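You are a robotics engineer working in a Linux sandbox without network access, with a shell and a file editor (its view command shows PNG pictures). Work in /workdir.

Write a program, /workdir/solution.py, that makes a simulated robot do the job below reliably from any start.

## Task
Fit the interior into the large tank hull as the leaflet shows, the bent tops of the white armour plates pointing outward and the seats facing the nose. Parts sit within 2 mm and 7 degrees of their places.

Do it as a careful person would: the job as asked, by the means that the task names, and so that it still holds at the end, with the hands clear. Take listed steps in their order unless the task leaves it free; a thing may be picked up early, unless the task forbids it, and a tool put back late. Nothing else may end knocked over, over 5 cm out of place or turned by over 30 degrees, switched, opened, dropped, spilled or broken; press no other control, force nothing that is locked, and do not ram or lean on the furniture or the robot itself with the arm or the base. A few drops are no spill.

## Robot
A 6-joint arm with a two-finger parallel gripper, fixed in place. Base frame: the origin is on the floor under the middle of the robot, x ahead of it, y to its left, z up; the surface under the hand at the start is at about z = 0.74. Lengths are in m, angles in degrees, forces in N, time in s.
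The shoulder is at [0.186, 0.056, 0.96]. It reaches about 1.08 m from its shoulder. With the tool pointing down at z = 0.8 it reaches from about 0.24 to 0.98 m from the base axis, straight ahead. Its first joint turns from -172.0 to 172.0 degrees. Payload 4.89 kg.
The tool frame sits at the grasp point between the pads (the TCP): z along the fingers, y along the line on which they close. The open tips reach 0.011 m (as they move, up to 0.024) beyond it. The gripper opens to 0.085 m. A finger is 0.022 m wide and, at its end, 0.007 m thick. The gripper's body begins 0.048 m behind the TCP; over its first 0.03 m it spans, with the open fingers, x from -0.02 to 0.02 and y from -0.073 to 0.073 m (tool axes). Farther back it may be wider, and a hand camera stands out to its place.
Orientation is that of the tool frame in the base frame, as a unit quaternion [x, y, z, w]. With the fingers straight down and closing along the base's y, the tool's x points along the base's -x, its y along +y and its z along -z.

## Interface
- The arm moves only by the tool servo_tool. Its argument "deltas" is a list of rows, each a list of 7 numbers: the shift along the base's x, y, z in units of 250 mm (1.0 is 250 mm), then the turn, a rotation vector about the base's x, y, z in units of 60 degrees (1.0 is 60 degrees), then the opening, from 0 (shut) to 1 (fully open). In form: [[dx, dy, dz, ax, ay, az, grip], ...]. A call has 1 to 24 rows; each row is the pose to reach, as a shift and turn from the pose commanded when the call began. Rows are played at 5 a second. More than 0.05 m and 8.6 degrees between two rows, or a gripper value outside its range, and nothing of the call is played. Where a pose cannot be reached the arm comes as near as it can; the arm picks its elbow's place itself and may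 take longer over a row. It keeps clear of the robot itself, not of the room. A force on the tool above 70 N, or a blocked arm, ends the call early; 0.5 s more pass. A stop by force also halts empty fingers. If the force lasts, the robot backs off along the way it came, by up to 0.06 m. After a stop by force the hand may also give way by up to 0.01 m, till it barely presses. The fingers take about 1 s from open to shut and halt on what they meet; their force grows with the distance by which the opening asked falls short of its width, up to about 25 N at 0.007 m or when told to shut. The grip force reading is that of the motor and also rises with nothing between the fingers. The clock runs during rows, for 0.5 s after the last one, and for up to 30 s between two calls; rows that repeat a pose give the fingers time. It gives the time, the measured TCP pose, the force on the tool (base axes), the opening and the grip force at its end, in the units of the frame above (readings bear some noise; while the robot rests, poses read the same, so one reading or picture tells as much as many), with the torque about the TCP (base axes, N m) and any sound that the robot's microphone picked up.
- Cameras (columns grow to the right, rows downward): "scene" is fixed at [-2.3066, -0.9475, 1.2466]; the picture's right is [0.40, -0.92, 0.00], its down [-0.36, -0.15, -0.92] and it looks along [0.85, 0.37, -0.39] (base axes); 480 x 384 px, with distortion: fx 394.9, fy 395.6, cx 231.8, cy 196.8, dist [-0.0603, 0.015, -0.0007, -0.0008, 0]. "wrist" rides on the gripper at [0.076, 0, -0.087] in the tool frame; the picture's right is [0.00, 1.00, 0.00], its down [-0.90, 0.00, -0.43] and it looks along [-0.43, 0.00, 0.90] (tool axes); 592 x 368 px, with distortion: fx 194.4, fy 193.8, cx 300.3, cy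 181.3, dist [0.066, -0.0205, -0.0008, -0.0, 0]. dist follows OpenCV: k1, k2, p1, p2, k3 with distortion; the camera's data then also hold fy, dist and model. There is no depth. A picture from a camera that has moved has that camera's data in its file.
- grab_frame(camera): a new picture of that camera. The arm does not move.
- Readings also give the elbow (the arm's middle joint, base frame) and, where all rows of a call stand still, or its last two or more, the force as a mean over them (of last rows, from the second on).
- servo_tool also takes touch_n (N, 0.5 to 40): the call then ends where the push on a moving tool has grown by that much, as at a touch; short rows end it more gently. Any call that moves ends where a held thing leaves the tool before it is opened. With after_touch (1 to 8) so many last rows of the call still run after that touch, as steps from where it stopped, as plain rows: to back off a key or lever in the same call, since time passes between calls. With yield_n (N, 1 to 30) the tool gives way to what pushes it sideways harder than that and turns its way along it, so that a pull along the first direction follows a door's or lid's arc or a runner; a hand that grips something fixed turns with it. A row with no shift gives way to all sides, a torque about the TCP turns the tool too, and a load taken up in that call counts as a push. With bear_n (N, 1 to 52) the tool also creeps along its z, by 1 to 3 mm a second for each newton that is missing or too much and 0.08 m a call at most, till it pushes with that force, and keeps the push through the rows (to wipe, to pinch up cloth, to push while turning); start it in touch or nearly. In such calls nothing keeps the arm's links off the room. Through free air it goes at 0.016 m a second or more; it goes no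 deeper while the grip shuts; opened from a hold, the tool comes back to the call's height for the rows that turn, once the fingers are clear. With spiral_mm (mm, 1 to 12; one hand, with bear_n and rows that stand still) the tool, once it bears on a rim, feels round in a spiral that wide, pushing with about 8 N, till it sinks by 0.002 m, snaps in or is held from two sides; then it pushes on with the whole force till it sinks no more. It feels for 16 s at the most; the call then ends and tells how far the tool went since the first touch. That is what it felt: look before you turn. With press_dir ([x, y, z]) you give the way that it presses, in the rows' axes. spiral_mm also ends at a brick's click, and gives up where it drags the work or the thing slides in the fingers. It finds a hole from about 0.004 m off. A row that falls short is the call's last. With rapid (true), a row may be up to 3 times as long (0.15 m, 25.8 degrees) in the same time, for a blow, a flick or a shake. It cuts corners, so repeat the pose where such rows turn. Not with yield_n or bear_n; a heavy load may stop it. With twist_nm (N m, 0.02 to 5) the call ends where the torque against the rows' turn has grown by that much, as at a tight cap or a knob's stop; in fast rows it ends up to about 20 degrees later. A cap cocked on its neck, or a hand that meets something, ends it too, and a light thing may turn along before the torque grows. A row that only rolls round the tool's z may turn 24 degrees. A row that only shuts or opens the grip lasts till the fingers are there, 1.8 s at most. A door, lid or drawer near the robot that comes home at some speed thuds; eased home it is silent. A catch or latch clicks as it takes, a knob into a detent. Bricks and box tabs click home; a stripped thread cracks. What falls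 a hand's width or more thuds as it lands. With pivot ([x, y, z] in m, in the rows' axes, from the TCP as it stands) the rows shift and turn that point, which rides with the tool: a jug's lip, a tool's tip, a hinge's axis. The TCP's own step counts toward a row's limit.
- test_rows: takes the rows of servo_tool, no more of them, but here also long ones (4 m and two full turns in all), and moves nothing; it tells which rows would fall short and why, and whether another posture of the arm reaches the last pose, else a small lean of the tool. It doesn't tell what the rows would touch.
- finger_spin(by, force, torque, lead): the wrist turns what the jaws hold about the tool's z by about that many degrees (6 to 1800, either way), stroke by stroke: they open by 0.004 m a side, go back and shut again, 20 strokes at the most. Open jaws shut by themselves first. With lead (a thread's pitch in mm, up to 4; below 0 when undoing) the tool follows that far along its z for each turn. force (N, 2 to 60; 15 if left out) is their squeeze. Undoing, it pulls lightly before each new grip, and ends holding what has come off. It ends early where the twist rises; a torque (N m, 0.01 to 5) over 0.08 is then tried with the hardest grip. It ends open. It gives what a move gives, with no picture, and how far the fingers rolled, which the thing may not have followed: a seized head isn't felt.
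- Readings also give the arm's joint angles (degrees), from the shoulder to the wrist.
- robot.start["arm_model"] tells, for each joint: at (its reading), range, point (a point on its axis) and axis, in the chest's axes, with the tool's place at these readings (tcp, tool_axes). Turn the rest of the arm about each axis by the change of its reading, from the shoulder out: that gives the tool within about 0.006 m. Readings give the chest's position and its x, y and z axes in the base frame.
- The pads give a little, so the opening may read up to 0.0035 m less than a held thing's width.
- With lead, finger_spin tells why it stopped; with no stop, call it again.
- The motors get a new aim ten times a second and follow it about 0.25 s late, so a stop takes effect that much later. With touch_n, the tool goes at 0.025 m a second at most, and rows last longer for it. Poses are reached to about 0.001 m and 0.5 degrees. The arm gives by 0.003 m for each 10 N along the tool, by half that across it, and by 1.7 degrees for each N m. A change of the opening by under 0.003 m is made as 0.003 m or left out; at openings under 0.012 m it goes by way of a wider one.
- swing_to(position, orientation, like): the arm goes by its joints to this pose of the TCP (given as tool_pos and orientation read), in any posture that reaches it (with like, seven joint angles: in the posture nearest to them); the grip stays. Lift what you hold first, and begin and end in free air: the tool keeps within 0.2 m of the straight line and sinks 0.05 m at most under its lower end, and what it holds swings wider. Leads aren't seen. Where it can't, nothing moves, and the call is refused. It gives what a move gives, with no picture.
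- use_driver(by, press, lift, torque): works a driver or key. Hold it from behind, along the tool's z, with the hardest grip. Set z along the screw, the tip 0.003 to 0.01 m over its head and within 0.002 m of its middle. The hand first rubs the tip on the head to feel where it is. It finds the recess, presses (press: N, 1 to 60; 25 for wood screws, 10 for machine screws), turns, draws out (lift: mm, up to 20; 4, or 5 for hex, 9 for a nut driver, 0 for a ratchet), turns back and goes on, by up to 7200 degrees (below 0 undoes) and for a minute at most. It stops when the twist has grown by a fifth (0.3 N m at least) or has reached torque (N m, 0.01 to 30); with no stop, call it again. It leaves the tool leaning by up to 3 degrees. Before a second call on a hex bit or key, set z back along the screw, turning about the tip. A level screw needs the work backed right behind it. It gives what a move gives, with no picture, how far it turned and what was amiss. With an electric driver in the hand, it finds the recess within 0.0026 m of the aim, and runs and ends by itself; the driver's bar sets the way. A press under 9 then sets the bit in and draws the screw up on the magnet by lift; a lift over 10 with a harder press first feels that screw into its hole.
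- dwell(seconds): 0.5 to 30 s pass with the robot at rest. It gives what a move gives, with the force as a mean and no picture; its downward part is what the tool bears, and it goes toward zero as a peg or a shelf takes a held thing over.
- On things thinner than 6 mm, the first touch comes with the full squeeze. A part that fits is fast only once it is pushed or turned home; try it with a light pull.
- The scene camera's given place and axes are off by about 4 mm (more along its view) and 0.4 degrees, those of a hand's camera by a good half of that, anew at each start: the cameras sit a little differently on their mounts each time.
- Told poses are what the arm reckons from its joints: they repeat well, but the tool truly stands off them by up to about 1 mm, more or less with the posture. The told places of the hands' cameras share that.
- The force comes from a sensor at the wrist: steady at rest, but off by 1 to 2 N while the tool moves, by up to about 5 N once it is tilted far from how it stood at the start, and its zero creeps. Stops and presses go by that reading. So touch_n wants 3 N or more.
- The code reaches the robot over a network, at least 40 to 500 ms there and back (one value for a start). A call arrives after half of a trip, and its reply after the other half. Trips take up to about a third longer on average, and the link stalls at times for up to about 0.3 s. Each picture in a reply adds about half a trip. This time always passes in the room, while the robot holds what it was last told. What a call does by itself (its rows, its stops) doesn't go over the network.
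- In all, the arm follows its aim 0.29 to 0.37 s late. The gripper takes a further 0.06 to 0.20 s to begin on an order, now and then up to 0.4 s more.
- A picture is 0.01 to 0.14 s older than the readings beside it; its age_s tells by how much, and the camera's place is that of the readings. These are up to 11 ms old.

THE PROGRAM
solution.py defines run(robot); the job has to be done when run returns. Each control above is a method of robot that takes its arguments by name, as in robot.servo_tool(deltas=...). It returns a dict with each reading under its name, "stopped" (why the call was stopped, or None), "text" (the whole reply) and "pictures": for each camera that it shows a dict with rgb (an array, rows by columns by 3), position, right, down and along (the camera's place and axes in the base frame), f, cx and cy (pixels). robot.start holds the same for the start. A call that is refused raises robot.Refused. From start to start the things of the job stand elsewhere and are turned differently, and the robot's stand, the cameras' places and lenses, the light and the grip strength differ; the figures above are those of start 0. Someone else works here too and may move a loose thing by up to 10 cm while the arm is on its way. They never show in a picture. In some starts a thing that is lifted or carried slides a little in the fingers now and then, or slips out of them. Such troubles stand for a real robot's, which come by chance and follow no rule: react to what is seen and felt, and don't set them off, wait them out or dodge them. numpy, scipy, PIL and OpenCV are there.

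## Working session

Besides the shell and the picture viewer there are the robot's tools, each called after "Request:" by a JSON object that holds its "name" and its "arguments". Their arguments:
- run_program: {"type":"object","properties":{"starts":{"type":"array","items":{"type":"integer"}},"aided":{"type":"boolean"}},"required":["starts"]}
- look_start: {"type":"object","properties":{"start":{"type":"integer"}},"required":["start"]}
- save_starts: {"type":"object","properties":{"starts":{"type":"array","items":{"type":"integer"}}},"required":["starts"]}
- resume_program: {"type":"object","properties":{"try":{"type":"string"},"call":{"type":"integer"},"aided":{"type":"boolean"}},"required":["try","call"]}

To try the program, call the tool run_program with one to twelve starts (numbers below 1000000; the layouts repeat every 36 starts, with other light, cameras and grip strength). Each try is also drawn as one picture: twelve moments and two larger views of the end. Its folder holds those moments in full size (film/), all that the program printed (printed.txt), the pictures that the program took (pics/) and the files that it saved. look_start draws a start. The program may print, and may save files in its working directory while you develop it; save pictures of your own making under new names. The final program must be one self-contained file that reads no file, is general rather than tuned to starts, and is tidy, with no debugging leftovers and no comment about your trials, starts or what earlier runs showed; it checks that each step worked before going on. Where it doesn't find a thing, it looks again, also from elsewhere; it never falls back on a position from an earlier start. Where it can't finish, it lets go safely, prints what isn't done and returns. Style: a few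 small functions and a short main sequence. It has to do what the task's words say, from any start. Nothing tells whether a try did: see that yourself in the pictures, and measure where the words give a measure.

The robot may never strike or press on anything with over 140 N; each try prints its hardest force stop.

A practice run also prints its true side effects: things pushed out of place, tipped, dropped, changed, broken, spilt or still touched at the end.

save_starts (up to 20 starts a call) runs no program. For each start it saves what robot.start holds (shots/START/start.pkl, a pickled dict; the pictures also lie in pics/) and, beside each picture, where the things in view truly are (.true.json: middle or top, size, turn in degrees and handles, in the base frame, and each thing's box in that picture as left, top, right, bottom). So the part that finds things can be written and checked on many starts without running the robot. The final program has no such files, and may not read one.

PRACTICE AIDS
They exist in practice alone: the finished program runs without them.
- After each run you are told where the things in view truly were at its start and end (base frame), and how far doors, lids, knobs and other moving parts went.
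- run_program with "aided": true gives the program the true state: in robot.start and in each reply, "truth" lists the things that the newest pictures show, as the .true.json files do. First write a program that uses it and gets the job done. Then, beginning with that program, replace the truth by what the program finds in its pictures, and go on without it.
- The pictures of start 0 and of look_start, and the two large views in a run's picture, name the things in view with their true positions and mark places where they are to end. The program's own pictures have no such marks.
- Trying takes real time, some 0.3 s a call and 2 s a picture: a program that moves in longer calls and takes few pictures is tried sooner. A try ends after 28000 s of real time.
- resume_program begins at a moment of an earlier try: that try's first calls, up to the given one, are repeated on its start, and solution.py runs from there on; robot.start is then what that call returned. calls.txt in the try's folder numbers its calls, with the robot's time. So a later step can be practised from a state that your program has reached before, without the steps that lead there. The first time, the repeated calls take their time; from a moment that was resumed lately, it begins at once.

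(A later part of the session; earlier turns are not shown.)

```bash
cd /workdir && cat src/d_edges.py src/e_find.py
```

```text
# ---------------------------------------------------------------- fitting models to the edges in pictures

def visible_edges(view, body, others):
    """The points of the body's outline that a picture can show, their directions, and which are on a socket's rim."""
    points, along, left, right, paint = body.shape.outline(2)
    keep, rim = body.shape.edges_shown(2, apply(inv(body.at), view.at[None, :3, 3])), paint == RIM
    if rim.any():
        keep &= rim & (left[:, 2] + right[:, 2] > .5)
    keep[keep] = view.sees(apply(body.at, points[keep]), [body, *others])
    return points[keep], along[keep], (left + right - np.outer(rim, Z))[keep], rim[keep]


def edge_marks(view, body, edges, reach, slide):
    """The edges' points, their normals in the picture, the pixels where they show, and which were found.
    With slide, all are first shifted together by up to that many pixels."""
    points, along, outward, rim = edges
    if not len(points):
        return points, points[:, :2], points[:, :2], rim
    start, ahead, beside = (view.pixels(apply(body.at, points + d)) for d in (0, along, outward))
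    normal = unit(ahead - start) @ [[0, 1], [-1, 0]]
    normal *= np.sign((normal * (beside - start)).sum(1) + 1e-9)[:, None]

    def contrast(spots):
        change = view.colours(spots - .5 * normal[:, None]) - view.colours(spots + .5 * normal[:, None])
        return np.where(rim[:, None], change.mean(2), norm(change, axis=2) / 1.7)

    if slide:
        shifts = np.argwhere(np.ones((4 * slide + 1,) * 2)) / 2 - slide
        start = start + shifts[np.clip(contrast(start[:, None] + shifts), -25, 25).sum(0).argmax()]
    offsets = np.arange(-reach - .25, reach + .26, .25)
    spots = start[:, None] + offsets[:, None] * normal[:, None]
    sideways = .7 * normal[:, None, ::-1] * (1, -1)
    strength = sum(contrast(spots + k * sideways) for k in (-1, 0, 1)) / 3
    before, here, after = strength[:, :-2], strength[:, 1:-1], strength[:, 2:]
    merit = np.where((here >= before) & (here > after) & (here > 4), here * np.exp(-(offsets[1:-1] / reach) ** 2), 0)
    best = np.arange(len(points)), merit.argmax(1)
    bend = np.minimum(before[best] - 2 * here[best] + after[best], -1e-6)
    offset = offsets[1:-1][best[1]] + .125 * np.clip((before[best] - after[best]) / bend, -1, 1)
    return points, normal, start + offset[:, None] * normal, merit[best] > 0


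def solve(misses, freedom, scale, guess=0):
    """The small change, of about the size of freedom, that makes the misses least; stray ones count little."""
    freedom = np.asarray(freedom, float)
    base, change = misses(guess + 0 * freedom), guess / freedom
    slopes = np.array([(misses(guess + d) - base) * 100 for d in np.diag(freedom / 100)]).T
    base = base - slopes @ change
    for _ in range(8):
        weights = 1 / (1 + ((base + slopes @ change) / scale) ** 2)
        change = -np.linalg.solve(slopes.T * weights @ slopes + np.eye(len(freedom)), slopes.T @ (weights * base))
    return change * freedom


def misses(pixels, marks):
    _, normal, seen, found = marks
    return ((pixels - seen) * normal).sum(1)[found]


def fit_edges(views, body, others, rounds, freedom=(3, 3, 3, 5, 5, 5), axes=np.eye(3), about=None):
    """The body moved onto its edges in the pictures, the share of them that fits, and their marks."""
    def moved(x):
        return Body(body.shape, nudged(body.at, axes @ x[:3], axes @ x[3:], body.shape.middle if about is None else about))

    def off(x):
        at = moved(x).at
        return np.concatenate([misses(view.flatten(apply(eye @ at, m[0])), m) for view, eye, m in zip(views, eyes, marks)])

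    change, eyes, least = np.zeros(6), [inv(view.at) for view in views], 2 * body.shape.radius
    edges = [visible_edges(view, body, others) for view in views]
    for reach, slide in rounds:
        marks = [edge_marks(view, moved(change), seen, reach, slide) for view, seen in zip(views, edges)]
        change = solve(off, freedom, reach / 3, change)
    return moved(change), (np.abs(off(change)) < .6).sum() / max(sum(len(m[0]) for m in marks), least * len(views)), marks


# ---------------------------------------------------------------- finding the hull

def tints(colours):
    """Lightness, warmth and greenness."""
    return 100 * np.log(colours + 12) @ np.float32([[1 / 3, .5, -.5], [1 / 3, 0, 1], [1 / 3, -.5, -.5]])


def bench_in(view, table_z):
    """The bench frame that best explains the hull's bright rims in one picture."""
    cell, count = 2., 560
    spots = (np.stack(np.meshgrid(np.arange(count), np.arange(count)), -1) - count / 2) * cell + view.at[:2, 3]
    points = np.dstack([spots, np.full((count, count), table_z + 43)])
    pixels = view.pixels(points)
    light = np.log(view.colours(pixels).mean(2) + 20)
    detail = np.clip(light - cv2.GaussianBlur(light, (0, 0), 2), -.2, .2) * (view.inside(pixels) & ~view.behind_hand(pixels))
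    best = 0, np.eye(4)
    for turn in np.arange(0, 360, 1.5):
        pattern = np.zeros((180, 180), np.float32)
        for rim in RIMS:
            (a, b), (c, d) = rim.lo[:2] + 1.3, rim.hi[:2] - 1.3
            corners = apply(pose(turn=turn * Z), np.array([(a, b, 0), (c, b, 0), (c, d, 0), (a, d, 0)]))
            cv2.polylines(pattern, [np.int32(16 * (corners[:, :2] / cell + 90))], True, 1, 1, cv2.LINE_8, 4)
        pattern = cv2.GaussianBlur(pattern, (0, 0), .7) - cv2.GaussianBlur(pattern, (0, 0), 2)
        _, score, _, (i, j) = cv2.minMaxLoc(cv2.matchTemplate(detail, pattern / norm(pattern), cv2.TM_CCORR))
        if score > best[0]:
            best = score, pose((*spots[j + 90, i + 90], table_z + 8), turn * Z)
    return best[1]


def find_rims(view):
    """Where the rims show in one picture, the share of their edges that fits, and the marks."""
    best = None, -1, None
    for z in (0, -4, 4, -8, 8):
        rounds = (3, 9), (3, 2), (2, 0), (1, 0)
        fit = fit_edges([view], Body(HULL, pose(z * Z)), [], rounds, (5, 5, 5, .2, .2, 1))
        best = max(best, fit, key=lambda f: f[1])
        if best[1] > .75:
            break
    return best


def calibrate(arm, views, bench_freedom):
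    """Corrects the bench frame and the camera's mount from pictures of the rims."""
    marks = [(view, found[0]) for view in views for _, share, found in [find_rims(view)] if share > .48]
    if len(marks) < 3:
        raise Trouble('the hull does not look as expected')

    def changed(x):
        return arm.bench @ pose(x[:3], x[3] * Z), arm.eye_error @ pose(x[4:7], x[7:])

    def off(x):
        bench, eye_error = changed(x)
        return np.concatenate([misses(view.flatten(apply(inv(view.told @ eye_error) @ bench, m[0])), m)
                               for view, m in marks]) / 10

    for _ in range(2):
        arm.bench, arm.eye_error = changed(solve(off, [*bench_freedom, 3, 3, 5, .3, .3, .3], 1))
    return off(np.zeros(10)).std() * 10, len(marks)


def upright(place, heading, lean=0, side=0):
    """The tool pointing down, its camera toward the heading; lean tips the camera's side down."""
    zero = 0 * np.asarray(heading + lean + side, float)[..., None]
    turns = [pose(turn=zero + np.multiply.outer(a, axis)) for a, axis in ((heading, Z), (lean, Y), (side, X))]
    return pose(place) @ turns[0] @ turns[1] @ turns[2] @ DOWN


def mat_in(view, table_z):
    """The middle of what a picture shows of the blue mat or, if nothing, the place under the camera."""
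    spots = np.stack(np.meshgrid(*[np.arange(-1100, 1100, 10.)] * 2, [table_z]), -1)[:, :, 0]
    pixels = view.pixels(spots)
    _, warmth, greenness = np.moveaxis(tints(view.colours(pixels)), -1, 0)
    blue = (warmth < -18) & (greenness < 15) & view.inside(pixels) & (norm(spots[..., :2], axis=-1) < 1100)
    return np.median(spots[blue], 0) if blue.sum() > 30 else view.at[:3, 3]


def swing_over(arm, place, height, **options):
    """Takes the hand round the robot's stand in an arc, which keeps the elbow off the mast."""
    start, end = (np.array([np.degrees(np.arctan2(y, x)), np.hypot(x, y)]) for x, y in (arm.told[:2, 3], place[:2]))
    end[1] = np.clip(end[1] + 20, 470, 820)
    arm.move(*(pose(turn=facing * Z) @ upright((distance, 0, height), 180)
               for facing, distance in np.linspace(start, end, 3)), **options)


def find_hull(arm, table_z=740):
    """Sets the bench frame. Each picture tells where to look next: at what seems to be the hull, or about the mat."""
    view, place = View(arm, arm.robot.start['pictures']['wrist']), np.full(3, np.inf)
    for swing in (None, None, 0, None, 20, None, -20, None, 45, None, -45, None, None):
        mat, arm.bench = mat_in(view, table_z), bench_in(view, table_z)
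        sure, guess = find_rims(view)[1] > .48, arm.bench[:3, 3]
        if sure and norm((guess - place)[:2]) < 150:
            return
        likely = sure or (swing is None and norm((guess - mat)[:2]) < 400)
        arm.bench, place = np.eye(4), guess if likely else pose(turn=(swing or 0) * Z)[:3, :3] @ mat
        swing_over(arm, place, table_z + 270, **{} if sure else {'touch_n': 8})
        view = arm.picture()
    raise Trouble('the hull was not found')


def study_hull(arm):
    """Looks at the rims from four sides, which tells how the camera really sits on the hand."""
    views = []
    for place, heading, lean in (((0, 30, 130), -90, 15), ((-20, 0, 125), 180, -15),
                                 ((20, -50, 130), 105, 15), ((10, 0, 125), 0, -15)):
        tools = upright(place, heading + np.array([0, 15, -15, 30, -30, 45, -45]), lean)
        if arm.reaches(tools).any():
            arm.move(tools[arm.reaches(tools).argmax()])
            views.append(arm.picture())
    calibrate(arm, views, (5, 5, 1.5, 2))
    return views


# ---------------------------------------------------------------- finding the parts by their paints

DICE = np.random.default_rng(0)
LINE_WORTH = 8
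FINE = (12, 4), (8, 3), (5, 2.5), (5, 2), (5, 1.2)
QUARTER_TURNS = pose(turn=Rotation.create_group('O').as_rotvec(True))


def balance_white(arm, views):
    """Takes the light's colour from the mat and the table."""
    spots = DICE.uniform((-400, -240, 0), (400, 135, 0), (1500, 3))
    spots[:, 2] = ground(spots)
    seen = [(tints(view.colours(view.pixels(spots[None])))[0], view.sees(spots, FIXTURES)) for view in views]
    arm.cast_of_light = np.mean([np.median(np.vstack([tint[k & (spots[:, 2] == z)] for tint, k in seen]), 0)
                                 for z in (0, -8)], 0)


def ground(points):
    """The height of table, mat or hull floor under the points."""
    x, y, z = np.moveaxis(points, -1, 0)
    height = np.where((np.abs(x) < 400) & (np.abs(y + 45) < 150), 0., -8.)
    return np.where((np.abs(x + 8) < 160) & (np.abs(y) < 60) & (z > 15), FLOOR_Z, height)


def lines_in(colours, expected):
    """How strongly a line runs through or near each pixel, for eight directions. Expected lines count less."""
    across, down = (cv2.Sobel(np.log(colours + 25), -1, k, 1 - k) / 8 for k in (1, 0))
    lines = []
    for turn in np.arange(8) * np.pi / 8:
        rise = norm(down * np.cos(turn) - across * np.sin(turn), axis=2)
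        rise -= norm(down * np.sin(turn) + across * np.cos(turn), axis=2)
        line = np.float32(np.clip(rise / .12, 0, 1) * np.where(expected, .7, 1))
        lines.append(.6 * line + .4 * cv2.blur(cv2.dilate(line, np.ones((3, 3))), (5, 5)))
    return np.array(lines)


class Evidence:
    """For a window of one picture: how much better each paint explains a pixel than the known bodies do."""

    def __init__(self, view, bodies, centre=None, half=80, cell=1.2):
        self.at, self.f, self.size = view.at, view.f / 2, view.size // 2
        if centre is not None:
            sight = centre - self.at[:3, 3]
            self.at = nudged(self.at, 0, unit(np.cross(self.at[:3, 2], sight)) * angle(self.at[:3, 2], sight))
            self.f, self.size = norm(sight) / cell, np.full(2, int(2 * half / cell))
        grid = np.stack(np.meshgrid(*map(np.arange, self.size)), -1)
        rays = np.dstack([(grid - self.size / 2 + .5) / self.f, np.ones(grid.shape[:2])]) @ self.at[:3, :3].T
        pixels = view.flatten(1000 * rays @ view.at[:3, :3])
        self.rays = rays.reshape(-1, 3)
        depth, paint = cast(self.at[:3, 3], self.rays, [*bodies, view.hand])
        paint, tint = paint.reshape(grid.shape[:2]), tints(view.colours(pixels)) - view.arm.cast_of_light
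        misfit = {p: 3.5 * np.log1p((((tint - c[:3]) / c[3:]) ** 2).sum(-1) / 4) for p, c in PAINTS.items()}
        fit = {p: -np.log(np.prod(c[3:])) - misfit[p] for p, c in PAINTS.items()}
        fit[ANY] = fit[HAND] = np.max(list(fit.values()), 0)
        fit[SIDE] = np.max([fit[WOOD], fit[FLOOR]], 0)
        near = {p: cv2.dilate(np.uint8(paint == p), np.ones((3, 3))) > 0 for p in np.unique(paint)}
        known = np.max([np.where(mask, fit[p], -99) for p, mask in near.items()], 0)
        border = np.sum(list(near.values()), 0) > 1
        self.gain = np.zeros((GREY + 1, *paint.shape), np.float32)
        for p in range(WHITE, GREY + 1):
            worst = np.clip(.8 - misfit[p] / 3, -.25 if p == METAL else -1, 0)
            best = np.clip(1.45 - misfit[p] / 7, .5, 1)
            self.gain[p] = np.clip((fit[p] - known) / 3, worst, np.where(border, .2, best))
        self.lines = lines_in(view.colours(pixels), border)
        self.gain[WHITE] -= np.float32(.5) * self.lines.max(0) ** 2
        hidden = near.get(HAND, False) | ~view.inside(pixels, 6)
        hidden[[0, -1]] = hidden[:, [0, -1]] = True
        self.depth = np.where(hidden, 0, depth.reshape(paint.shape)).astype(np.float32).ravel()

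    def lookup(self, local):
        """For points in the window's frame (coordinates first): their pixels' numbers, and whether they show."""
        scale = self.f / np.maximum(local[2], 1)
        column, row = (np.clip(local[k] * scale + self.size[k] / 2, 0, self.size[k] - 1).astype(np.int32) for k in (0, 1))
        index = row * self.size[0] + column
        return index, local[2] < self.depth[index] + 3 * (self.depth[index] > 0)

    def support(self, shape, poses, stress=1):
        """For each pose: the area that speaks for it, less that against it, and the area seen.
        Brass, which alone tells a radiator's top, counts stress times."""
        points, area, paint = shape.skin(shape.grain)
        local, eye = self.relative(shape, poses)
        weight = np.float32(np.maximum(eye @ area.T, 0)) * shape.exposure(shape.grain)[0][(eye @ BEARINGS.T).argmax(1)]
        index, shows = self.lookup(local @ np.float32([*points.T, np.ones(len(points))]))
        weight *= shows * np.where(paint == BRASS, stress, 1)
        return np.array([(weight * self.gain.ravel()[index + paint * self.depth.size]).sum(1), weight.sum(1)])

    def contour(self, shape, poses):
        """For each pose: the length of its edges that lie on lines, less that of those that don't."""
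        points, along = shape.outline(shape.grain)[:2]
        local, eye = self.relative(shape, poses)
        index, shows = self.lookup(local @ np.float32([*points.T, np.ones(len(points))]))
        x, y = local[:2, :, :3] @ np.float32(along.T)
        weight = np.hypot(x, y) * shows * shape.exposure(shape.grain)[1][(eye @ BEARINGS.T).argmax(1)]
        direction = np.int32(np.arctan2(y, x) * (8 / np.pi) + 8.5) % 8
        return (weight * (self.lines.ravel()[index + direction * self.depth.size] - .3)).sum(1) * shape.grain

    def relative(self, shape, poses):
        """The poses in the window's frame (coordinates first), and the bearing of the eye from each."""
        local = np.float32(inv(self.at) @ poses)
        eye = -np.einsum('nji,nj->ni', local[:, :3, :3], local[:, :3, 3]) - shape.middle
        return local[:, :3].swapaxes(0, 1), np.float32(unit(eye))


def find_leaflet(views):
    evidence, best = [Evidence(view, FIXTURES) for view in views], pose((0, 200, -8))
    samples = [(e.at[:3, 3], e.rays[::7], e.depth[::7], e.gain[WHITE].ravel()[::7]) for e in evidence]
    for size in (80, 50, 25, 12, 6, 3):
        shake = DICE.normal(size=(60, 3)) * size
        best = max([best, *best @ pose(shake * (1, .5, 0), shake * (0, 0, .15))], key=lambda at: sum(
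            gain[cast(eye, rays, [Body(SHEET, at)])[0] < depth].sum() for eye, rays, depth, gain in samples))
    return Body(LEAFLET, best)


def views_of(point, views, bodies, count=4):
    clear = [view for view in views if view.sees(point + 12 * BEARINGS[100::20], bodies).mean() > .5]
    return sorted(clear, key=lambda view: norm(view.at[:3, 3] - point))[:count]


def relief(centre, bodies, half=30, cell=2.5):
    """A function that gives the height of the bodies' tops under points near the centre."""
    eye = centre + 5000 * Z
    rays = np.c_[(np.argwhere(np.ones((2 * half + 1,) * 2)) - half) * cell, np.full((2 * half + 1) ** 2, -5000)]
    tops = np.maximum(eye[2] - 5000 * cast(eye, rays, bodies)[0], -8).reshape(2 * half + 1, -1)

    def height(points):
        cells = np.clip((points[..., :2] - centre[:2]) / cell + half + .5, 0, 2 * half).astype(int)
        return tops[cells[..., 0], cells[..., 1]]

    return height


def hover(shape, poses, surface=ground):
    """How far the shape is above the surface at each pose."""
    points = apply(poses, shape.outline(12)[0])
    return (points[..., 2] - surface(points)).min(-1)


def sunk(shape, poses, surface=ground):
    """The poses, let down onto the surface."""
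    return pose(-hover(shape, poses, surface)[..., None] * Z) @ poses


def likeness(shape, poses, evidence):
    return np.mean([e.support(shape, poses)[0] + LINE_WORTH * e.contour(shape, poses) for e in evidence], 0)


def batched(function, poses, size=500):
    return np.concatenate([function(poses[first:first + size]) for first in range(0, len(poses), size)])


def climb(shape, poses, evidence, surface, rounds):
    """Keeps the best poses and shakes them, ever more gently, toward where paints and lines fit."""
    def merit(trials):
        trials[:, 2, 3] -= np.minimum(hover(shape, trials), 0)
        support = likeness(shape, trials, evidence)
        return support - np.abs(support) * np.clip(hover(shape, trials, surface), 0, 15) / 50

    score = batched(merit, poses)
    for keep, tries, size in rounds:
        order, middles = np.argsort(-score)[:10 * keep + 400], apply(poses, shape.middle[None])[:, 0]
        kept = []
        while len(order) and len(kept) < keep:
            kept.append(order[0])
            alike = np.einsum('nij,ij->n', poses[order, :3, :3], poses[order[0], :3, :3]) > 2.85
            order = order[~alike | (norm(middles[order] - middles[order[0]], axis=1) > 10)]
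        shake = DICE.normal(size=(2, len(kept), tries, 3)) * size * DICE.uniform(.3, 1, (len(kept), tries, 1))
        shake[:, :, 0] = 0
        pivots = middles[kept, None]
        trials = pose(pivots + shake[0] * (1, 1, .5), shake[1] * (1.5, 1.5, 2)) @ pose(-pivots) @ poses[kept, None]
        scores = batched(merit, trials.reshape(-1, 4, 4)).reshape(len(kept), tries)
        poses, score = trials[np.arange(len(kept)), scores.argmax(1)], scores.max(1)
    return poses[np.argsort(-score)]


class Sighting(Body):
    """A part fitted to its edges, with how well paints and edges bear it out."""
    slotted = rumoured = False

    def __init__(self, name, at, views, evidence, others, rounds=((2.5, 0), (1.5, 0), (1, 0)), **limits):
        body, self.edges, _ = fit_edges(views, Body(SHAPES[name], at), others, rounds, **limits)
        super().__init__(body.shape, body.at)
        support, self.seen = np.mean([e.support(self.shape, self.at[None], 12) for e in evidence], 0)[:, 0]
        buried = (gap(apply(self.at, self.shape.skin(8)[0]), others, 1, (RACK, RIM)) < -2.5).mean()
        in_hull = ground(self.middle) == FLOOR_Z
        support += .45 * self.seen * (in_hull and self.shape.solids[0].paint != WHITE)
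        self.name, self.views, self.paints = name, views, support / max(self.seen, self.shape.radius ** 2 / 5)
        self.merit = support * (.2 + self.edges) ** 2 * max(1 - 5 * buried, 0) * (1.05 if self.at[2, 2] > .9 else 1)
        self.trust = min(self.paints + (.4 if in_hull else .2), self.edges) - 3 * buried


def likeliest(sightings):
    return max(filter(None, sightings), key=lambda seen: seen.merit, default=None)


def standing(name, at, views, evidence, others):
    """The part as the pictures show it if it stands in a rack or socket at that pose, where a thin one may lean."""
    slab = SHAPES[name].solids[0]
    size, corners = (slab.hi - slab.lo)[:2], apply(at, slab.corners)
    across, thin = at[:3, size.argmin()], size.min() < 10
    axes = np.array([np.cross(across, Z), across, Z]).T
    foot = apply(inv(at), np.r_[corners.mean(0)[:2], corners[:, 2].min() + 3][None])[0]
    limits = dict(freedom=(.8, .5, .4, 2 if thin else .3, .1, .6), axes=axes, about=foot)
    best = max((Sighting(name, nudged(at, 0, lean * axes[:, 0], foot), views, evidence, others, **limits)
                for lean in ((0, -3, 3, -6, 6) if thin else (0,))), key=lambda seen: seen.edges)
    best.merit, best.trust, best.slotted = 1.25 * best.merit, best.trust + .1, True
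    return best


def slotted(name, at, views, evidence, others):
    """What the pictures show in the racks and sockets that are close to the pose."""
    shape, slots = SHAPES[name], racks_for(name) + [goal for kind, goals in STEPS if kind == name for goal in goals]
    return [standing(name, slot.at, views, evidence, others) for slot in slots
            if norm(Body(shape, slot.at).middle - Body(shape, at).middle) < 15 and norm(rotvec(slot.at @ inv(at))) < 25]


def track(name, at, views, others):
    """The part as the pictures show it close to a known pose."""
    evidence = [Evidence(view, others, Body(SHAPES[name], at).middle) for view in views]
    return likeliest([Sighting(name, at, views, evidence, others), *slotted(name, at, views, evidence, others)])


def polished(part, evidence, others, tries):
    """Shakes a pose whose edges fit poorly, for one that fits better."""
    for _ in range(tries):
        if part.edges < .85:
            shaken = nudged(part.at, DICE.normal(0, 1.5, 3), DICE.normal(0, 4, 3), part.shape.middle)
            part = likeliest([part, Sighting(part.name, shaken, part.views, evidence, others)])
    return part


def lookalikes(name):
    return ['medium plate', 'short plate'] if name in ('medium plate', 'short plate') else [name]


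def search(names, centre, views, others, tumbled=False):
    """The likeliest of the named parts about the centre, or None. If tumbled, it may lie any way up on anything."""
    views = views_of(centre, views, others)
    evidence, found = [Evidence(view, others, centre) for view in views], []
    surface, effort = relief(centre, others), 4 if tumbled else 1
    for name in names if len(views) > 1 else ():
        shape, count = SHAPES[name], 2500 * effort ** 2
        turns = shape.rests()[DICE.integers(len(shape.rests()), size=count)]
        if tumbled:
            turns[::2, :3, :3] = Rotation.from_quat(DICE.normal(size=(count // 2, 4))).as_matrix()
        poses = pose(centre + DICE.normal(0, shape.radius / 3.5, (count, 3)), np.outer(DICE.uniform(0, 360, count), Z))
        poses = batched(lambda some: sunk(shape, some, surface if tumbled else ground), poses @ turns @ pose(-shape.middle))
        poses[:, 2, 3] -= tumbled * DICE.exponential(5, count)
        poses = climb(shape, poses, evidence, surface, [(k * effort, 16, size) for k, size in ((60, 7), (40, 5), (30, 4))])
        found.append((likeness(shape, poses[:1], evidence)[0], name, poses))
    sightings = []
    for support, name, poses in found:
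        if support > max(50, .6 * max(f[0] for f in found)):
            shape, rounds = SHAPES[name], [(k * effort, 30, size) for k, size in FINE]
            poses = climb(shape, poses, evidence, surface, rounds)[:2 + effort]
            pivot = shape.solids[0].corners.mean(0)
            turned = (poses[:3, None] @ pose(pivot) @ QUARTER_TURNS @ pose(-pivot)).reshape(-1, 4, 4)
            turned = climb(shape, turned, evidence, surface, rounds)[:2 + effort]
            sightings += [Sighting(name, at, views, evidence, others) for at in (*poses, *turned)]
    best = likeliest(sightings)
    if not best or best.trust < .25:
        return best
    best = polished(best, evidence, others, 6 * effort)
    flipped = nudged(best.at, 0, 180 * best.at[:3, 0], best.shape.middle)
    return likeliest([best, Sighting(best.name, flipped, views, evidence, others),
                      *(seen for at in (best.at, flipped) for seen in slotted(best.name, at, views, evidence, others))])


def blots(views, bodies, lo, hi):
    """Points between two corners that show an unexplained paint from all sides, and how strongly."""
    grid = np.stack(np.meshgrid(np.arange(lo[0], hi[0], 5.), np.arange(lo[1], hi[1], 5.), (0, 12, 26, 42, 60)), -1)
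    total, count = np.zeros(grid.shape[:3] + (DARK + 1,)), np.zeros(grid.shape[:3] + (1,))
    for view in views:
        evidence = Evidence(view, bodies)
        local = apply(inv(evidence.at), grid)
        index, shows = evidence.lookup(np.moveaxis(local, -1, 0))
        weight = (shows * (250 / np.maximum(norm(local, axis=-1), 150)) ** 2)[..., None]
        total, count = total + weight * evidence.gain[:DARK + 1].reshape(DARK + 1, -1).T[index], count + weight
    strength = cv2.GaussianBlur(np.maximum(total / (count + .3), 0).reshape(*grid.shape[:2], -1), (0, 0), 1.2)
    strength = strength.reshape(-1, DARK + 1)
    strong = strength.sum(1) > .25
    return grid.reshape(-1, 3)[strong], strength[strong]


def find_parts(names, views, known, lo=(-500, -250), hi=(520, 200)):
    """Looks for the named parts in the racks, then wherever the pictures show something unexplained."""
    names, found = list(names), []

    def accept(part):
        found.append(part)
        names.remove(next(name for name in (part.name, *lookalikes(part.name)) if name in names))

    def kinds(paints):
        return sorted({kind for n in names for kind in lookalikes(n) if any(s.paint in paints for s in SHAPES[n].solids)})

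    for name, x, y, *_ in RACKS:
        others, centre = known + found, np.array([x, y, 30.])
        near = views_of(centre, views, others) if name in names else []
        if near:
            evidence = [Evidence(view, others, centre) for view in near]
            best = likeliest(standing(name, pose((x, y, 0), yaw * Z), near, evidence, others) for yaw in (0, 180))
            if best.trust > .65:
                accept(best)
    points, strength = blots(views, known + found, lo, hi)
    untried, doubtful = np.ones(len(points), bool), []
    for _ in range(2 * len(names) + 6 if len(points) else 0):
        wanted = np.isin(np.arange(DARK + 1), [solid.paint for name in names for solid in SHAPES[name].solids])
        promise = untried * (strength @ wanted)
        if promise.max() < .25:
            break
        centre = points[promise.argmax()]
        close = norm(points - centre, axis=1) < 25
        amounts = strength[close & untried].sum(0) * wanted
        paints = np.flatnonzero(amounts > .3 * amounts.max())
        best = search(kinds(paints), centre, views, known + found)
        trust = best.trust if best else 0
        if trust > .5:
            close = (gap(points, [best], 13) < 12) | (norm(points - centre, axis=1) < 8)
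        if trust > .68:
            accept(best)
        else:
            doubtful.append((promise.max() + 5 * (trust > .5), centre, paints, best))
        untried &= ~close
    spare = len(names) + 3
    for _, centre, paints, best in sorted(doubtful, key=lambda spot: -spot[0]):
        if spare and kinds(paints) and gap(centre[None], found) > 8:
            best = likeliest([search(kinds(paints), centre, views, known + found, tumbled=True),
                              best and best.name in kinds(paints) and track(best.name, best.at, best.views, known + found)])
            spare -= 1
            if best and best.trust > .5:
                accept(best)
    return found
```

```bash
cd /workdir && cat src/f_plan.py
```

```text
# ---------------------------------------------------------------- planning how to take and set down a part

def plate_faces(half):
    return [(Y, (0, 4.4, 51), 12.8, 5, 0), (X, (0, 4.4, 51), 2 * half, 5, 0), (Y, (0, 0, 25), 4, 8, 2),
            (X, (0, 0, 30), 2 * half, 2, 1), *[(X, (0, 0, z), 2 * half, 2, 2) for z in (4, 11, 18, 42)],
            (Z, (0, 0, 28), 56, 2, 1), *[(Z, (x, 0, 28), 56, 2, 3) for x in (3 - half, half - 3)]]


BULKHEAD_FACES = [(X, (0, y, z), 4, 5, 1) for y, z in ((-34, 47), (34, 47), (-46, 27), (46, 27))] + [
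    (Z, (0, y, 27), 54, 2, 1) for y in (-44, 0, 44)]

# Faces that the pads can press: closing axis, middle, distance apart, half size, and how much worse than the best.
FACES = {
    'gearbox': [(X, (0, 0, 30), 34, 10, 0), (X, (0, 0, 18), 34, 10, .5), (Z, (0, 0, 26), 52, 1, 1)],
    'engine': [(Y, (0, 0, 38), 45.8, 4, 0), (X, (0, 0, 21), 80, 8, 2)],
    'air cleaner': [(pose(turn=a * Z)[:3, 0], (0, 0, 9), 33.6, 2, 0) for a in range(0, 180, 45)],
    'radiator': [(Y, (0, 0, 47), 10, 6, 0), (X, (0, 0, 44), 76, 4, 2), (X, (0, 0, 27), 76, 4, 2)],
    'locker': [(X, (0, 0, 13), 22, 7, 0), (Y, (0, 0, 10), 56, 8, .5), (Z, (0, 0, 10.4), 20.9, 8, .5)],
    'seat': [(Y, (-9, 0, 32), 26, 3, .3), (Y, (-5, 0, 13), 26, 5, 0), (X, (-9.6, 0, 35), 6.8, 5, 2),
             (X, (0, 0, 8), 26, 4, 1)],
    'fan bulkhead': [(X, (0, 0, 43), 9, 5, 0), *BULKHEAD_FACES],
    'engine bulkhead': [(X, (0, 0, 46), 4, 7, 0), *BULKHEAD_FACES],
    'long plate': plate_faces(26), 'medium plate': plate_faces(20), 'short plate': plate_faces(15)}

STANDOFF, MOVE_COST, BLOCKED_COST = 45, 6, 30

Grip = namedtuple('Grip', 'at width cost')
Step = namedtuple('Step', 'grip exit station blocker')


def opened(width, tight=False):
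    """The opening for reaching round a part, or for just letting go of it."""
    return int(np.clip(width + (5.5 if tight else 8), 9, 85))


@lru_cache(1)
def grips_of(name):
    """Tool poses in the part's frame that touch it with the pads alone."""
    grips, edges = [], SHAPES[name].outline(5)[0]
    for axis, middle, width, size, penalty in FACES[name]:
        across = unit(np.cross(axis, Z + 1e-6 * X))
        frame = pose(middle)
        frame[:3, :3] = np.array([across, axis, np.cross(across, axis)]).T
        turn, aside, depth = np.array(list(product(np.arange(0, 360, 11.25), (-9, -5, 0, 5, 9), (1, 3, 6, 10, 15)))).T
        tools = frame @ pose(turn=np.outer(turn, Y)) @ pose(np.c_[aside, 0 * aside, depth - tip(width)])
        cost = penalty + 10 / (np.minimum(11 - np.abs(aside), depth) + size)
        bare = gap(apply(inv(tools), edges), [Body(hand_shape(round(width + 4)))], 2).min(1) > 1.1
        grips += [Grip(tool @ roll, width, c) for roll in pose(turn=[0 * Z, 180 * Z]) for tool, c in zip(tools[bare], cost[bare])]
    return grips


def arm_room(arm, tools, bodies, slack=0):
    """How much room the wrist's joints have at each tool pose; none where the arm does not get there."""
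    joints, _, good = posture(arm.bench @ tools, slack)
    return np.where(good, gap(apply(inv(arm.bench), joints), bodies, 120).min(1) - 72 + slack, -99)


def room(shape, poses, bodies, reach=6, hollow=()):
    """The least distance between the shape at any of the poses and the bodies."""
    points = apply(poses, shape.outline(5)[0])
    least = gap(points, bodies, reach, hollow).min()
    lo, hi = points.min((0, 1)) - reach, points.max((0, 1)) + reach
    for body in bodies:
        edges, *_, paint = body.shape.outline(4)
        edges = apply(body.at, edges[~np.isin(paint, hollow)])
        edges = edges[((edges > lo) & (edges < hi)).all(1)]
        if len(edges):
            least = min(least, gap(apply(inv(poses), edges), [Body(shape)], reach).min())
    return least


def rising(exit=2 * Z):
    """The shifts on the way from where a part lies into the open: a little up, sideways, and on up."""
    return pose([exit * (k / 3, k / 3, 1) for k in range(4)] + [exit + z * Z for z in (5, 10, 18, 28, 40, 54, 70)])


def way_out(part, bodies):
    """The shift after which the part can rise with the most room."""
    def merit(exit):
        way = rising(exit) @ part.at
        blocked = exit[:2].any() and room(part.shape, way[:4], bodies, 1) < -.7
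        return room(part.shape, way[5:], bodies, 4, (RACK, RIM)) - norm(exit) / 25 - 99 * blocked

    exits = [pose(turn=a * Z)[:3, :3] @ (far, 0, up) for far, up, a in product((5, 12, 22, 40), (2, 13), range(0, 360, 45))]
    return 2 * Z if merit(2 * Z) > 1 else max([2 * Z, *exits], key=merit)


def free_spots(part, bodies, count=4):
    """The roomiest places on level ground, well apart from each other."""
    spots = np.array([(x, y, 0.) for x in range(-480, 400, 10) for y in range(-150, 60, 10)])
    spots[:, 2] = ground(spots)
    level = np.ptp(ground(spots[:, None] + (part.shape.radius + 8) * unit(BEARINGS[::10] * (1, 1, 0))), axis=1) == 0
    tall = [Body(STANDS, pose(20 * Z)), *(b for b in bodies if b.shape is not TABLE)]
    free = np.min([gap(spots + z * Z, tall, 110) for z in (5, 25)], 0)
    merit = np.where(level & (free > part.shape.radius + 10), free - norm(spots - part.middle, axis=1) / 25, -np.inf)
    chosen = []
    while len(chosen) < count and np.isfinite(merit.max()):
        chosen.append(spots[merit.argmax()])
        merit[norm(spots - chosen[-1], axis=1) < 150] = -np.inf
    return chosen


def stopovers(part, bodies):
    """Where the part can be set down on its way: in an empty rack that fits it, or on free ground."""
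    shape = part.shape
    stations = [rack for rack in racks_for(part.name) if room(shape, rising() @ rack.at, bodies, 4, (RACK,)) > 1.9]
    firm = [rest[2] for rest in shape.rests(12)] + [part.at[2]]
    rests = [rest for rest in shape.rests() if angle(np.array(firm)[:, :3], rest[2, :3]).min() < 10]
    for spot, rest, yaw in product(free_spots(part, bodies), rests, range(0, 360, 45)):
        at = pose(spot, yaw * Z) @ rest @ pose(-shape.middle)
        stations.append(Station(pose((spot[2] - apply(at, shape.corners)[:, 2].min()) * Z) @ at, 0, 0))
    return stations


def tightness(free):
    """What it costs to have so little room. Grazing something is the last resort."""
    return np.select([free > .8, free > -1.2], [3 / np.maximum(free, .8), 12 - 5 * free], np.inf)


def rough_costs(arm, station, grips, tools, corners, bodies):
    """What each grip costs at the station, judged by lean, reach and the room at the hand's corners."""
    tools, cost = station.at @ tools, np.full(len(tools), np.inf)
    lean = angle(tools[:, :3, 2], -Z)
    k = np.flatnonzero((lean < 65) & (np.abs(tools[:, 2, 1]) < .6))
    k = k[arm.reaches(tools[k]) & arm.reaches(pose(90 * Z) @ tools[k])]
    points = apply(station.at, corners[k])
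    over = (points[..., 2] - ground(points)).min(1)
    k, points, over = k[over > -1], points[over > -1], over[over > -1]
    if len(k):
        free = gap(points, [b for b in bodies if b.shape is not TABLE], 6).min(1)
        squint = angle(tools[k, :3, :3] @ (-.6, 0, .8), -Z)
        awkward = (lean[k] / (35 if station.depth else 50)) ** 2 + lean[k] / 90 + (squint / 60) ** 2
        cost[k] = awkward + tightness(free) + 1.5 / np.clip(over, .7, 4) + 4 * np.maximum(.7 - over, 0)
    return cost


def exact_cost(arm, tool, opening, exit, fixed, loose):
    """What the hand's way in and out adds to the cost, and the loose part that is in that way, if any."""
    back = tool @ pose(np.outer((0, -8, -18, -30, -STANDOFF), Z))
    path = np.vstack([back, pose([25 * Z, 55 * Z]) @ back[-1], rising(exit)[[0, 3, 5, 7, 9]] @ tool])
    hand = hand_shape(opening)
    if arm_room(arm, path, fixed).min() < 0 or room(hand, path, [b for b in fixed if b.shape is TABLE]) < -1:
        return np.inf, None
    free = room(hand, path, [b for b in fixed if b.shape is not TABLE])
    if np.isinf(tightness(free)):
        return np.inf, None
    tightest, blocker = min([(room(hand, path, [b]), b) for b in loose if norm(b.middle - tool[:3, 3]) < 200],
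                            key=lambda pair: pair[0], default=(9, None))
    if tightest < .8:
        return BLOCKED_COST + tightness(free), blocker
    return max(tightness(min(free, tightest)) - 1, 0), None


def cheapest(cost, extra, goal):
    """The (station, grip) pairs of the cheapest chain of moves from station 0 to a goal."""
    to_go = np.where(goal, 0, np.inf)
    for _ in range(3):
        onward = cost + (to_go + extra)[:, None]
        held, next_station = onward.min(0), onward.argmin(0)
        to_go = np.where(goal, 0, (cost + held).min(1) + MOVE_COST)
    chain, here = [], 0
    while np.isfinite(to_go[0]) and not goal[here]:
        grip = (cost[here] + held).argmin()
        chain += [(here, grip), (next_station[grip], grip)]
        here = next_station[grip]
    return chain


def closeness(tools, other):
    """How nearly the fingers stand as at the other tool pose, from 0 to 1."""
    lean, twist = (angle(tools[:, :3, k], other[:3, k]) for k in (2, 1))
    return np.exp(-norm(tools[:, :3, 3] - other[:3, 3], axis=1) / 8 - (lean + np.minimum(twist, 180 - twist)) / 20)


def plan(arm, part, goals, fixed, loose, mishaps=()):
    """The first move toward one of the goals; without goals, to any stopover.
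    It shuns the tool poses at which something went wrong before."""
    grips = grips_of(part.name)
    tools = np.array([g.at for g in grips])
    corners = np.float32([apply(g.at, np.resize(hand_shape(opened(g.width, True)).corners, (96, 3))) for g in grips])
    stations = [Station(part.at, 0, 0), *goals, *stopovers(part, fixed + loose)]
    goal = np.array([0 < k <= (len(goals) or len(stations)) for k in range(len(stations))])
    exit = way_out(part, fixed)
    cost = np.array([rough_costs(arm, station, grips, tools, corners, fixed) for station in stations])
    cost += np.array([g.cost for g in grips]) / 2
    for mishap in mishaps:
        cost += [3 * closeness(tools, inv(station.at) @ mishap) for station in stations]
    cost[1:1 + len(goals)] += [10 * ('plate' in part.name and g.width > 25) for g in grips]
    blockers, extra = {}, np.array([station.cost for station in stations])
    for _ in range(1500):
        chain = cheapest(cost, extra, goal)
        fresh = [pair for pair in chain if pair not in blockers]
        if not fresh:
            break
        s, g = fresh[0]
        opening = opened(grips[g].width, goal[s])
        more, blockers[s, g] = exact_cost(arm, stations[s].at @ tools[g], opening, 2 * Z if s else exit, fixed, loose)
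        cost[s, g] += more
    if fresh or not chain:
        raise Trouble(f'no way was found to take the {part.name}')
    way = np.vstack([rising(exit)[3:] @ part.at, rising() @ stations[chain[1][0]].at])
    covers = [b for b in loose if room(part.shape, way, [b], 1) < -1]
    blocker = next(filter(None, covers + [blockers[pair] for pair in chain]), None)
    DEBUG['chain'] = [(stations[s], grips[g], cost[s, g]) for s, g in chain], len(blockers)  #D
    return Step(grips[chain[0][1]], exit, stations[chain[1][0]], blocker)
```

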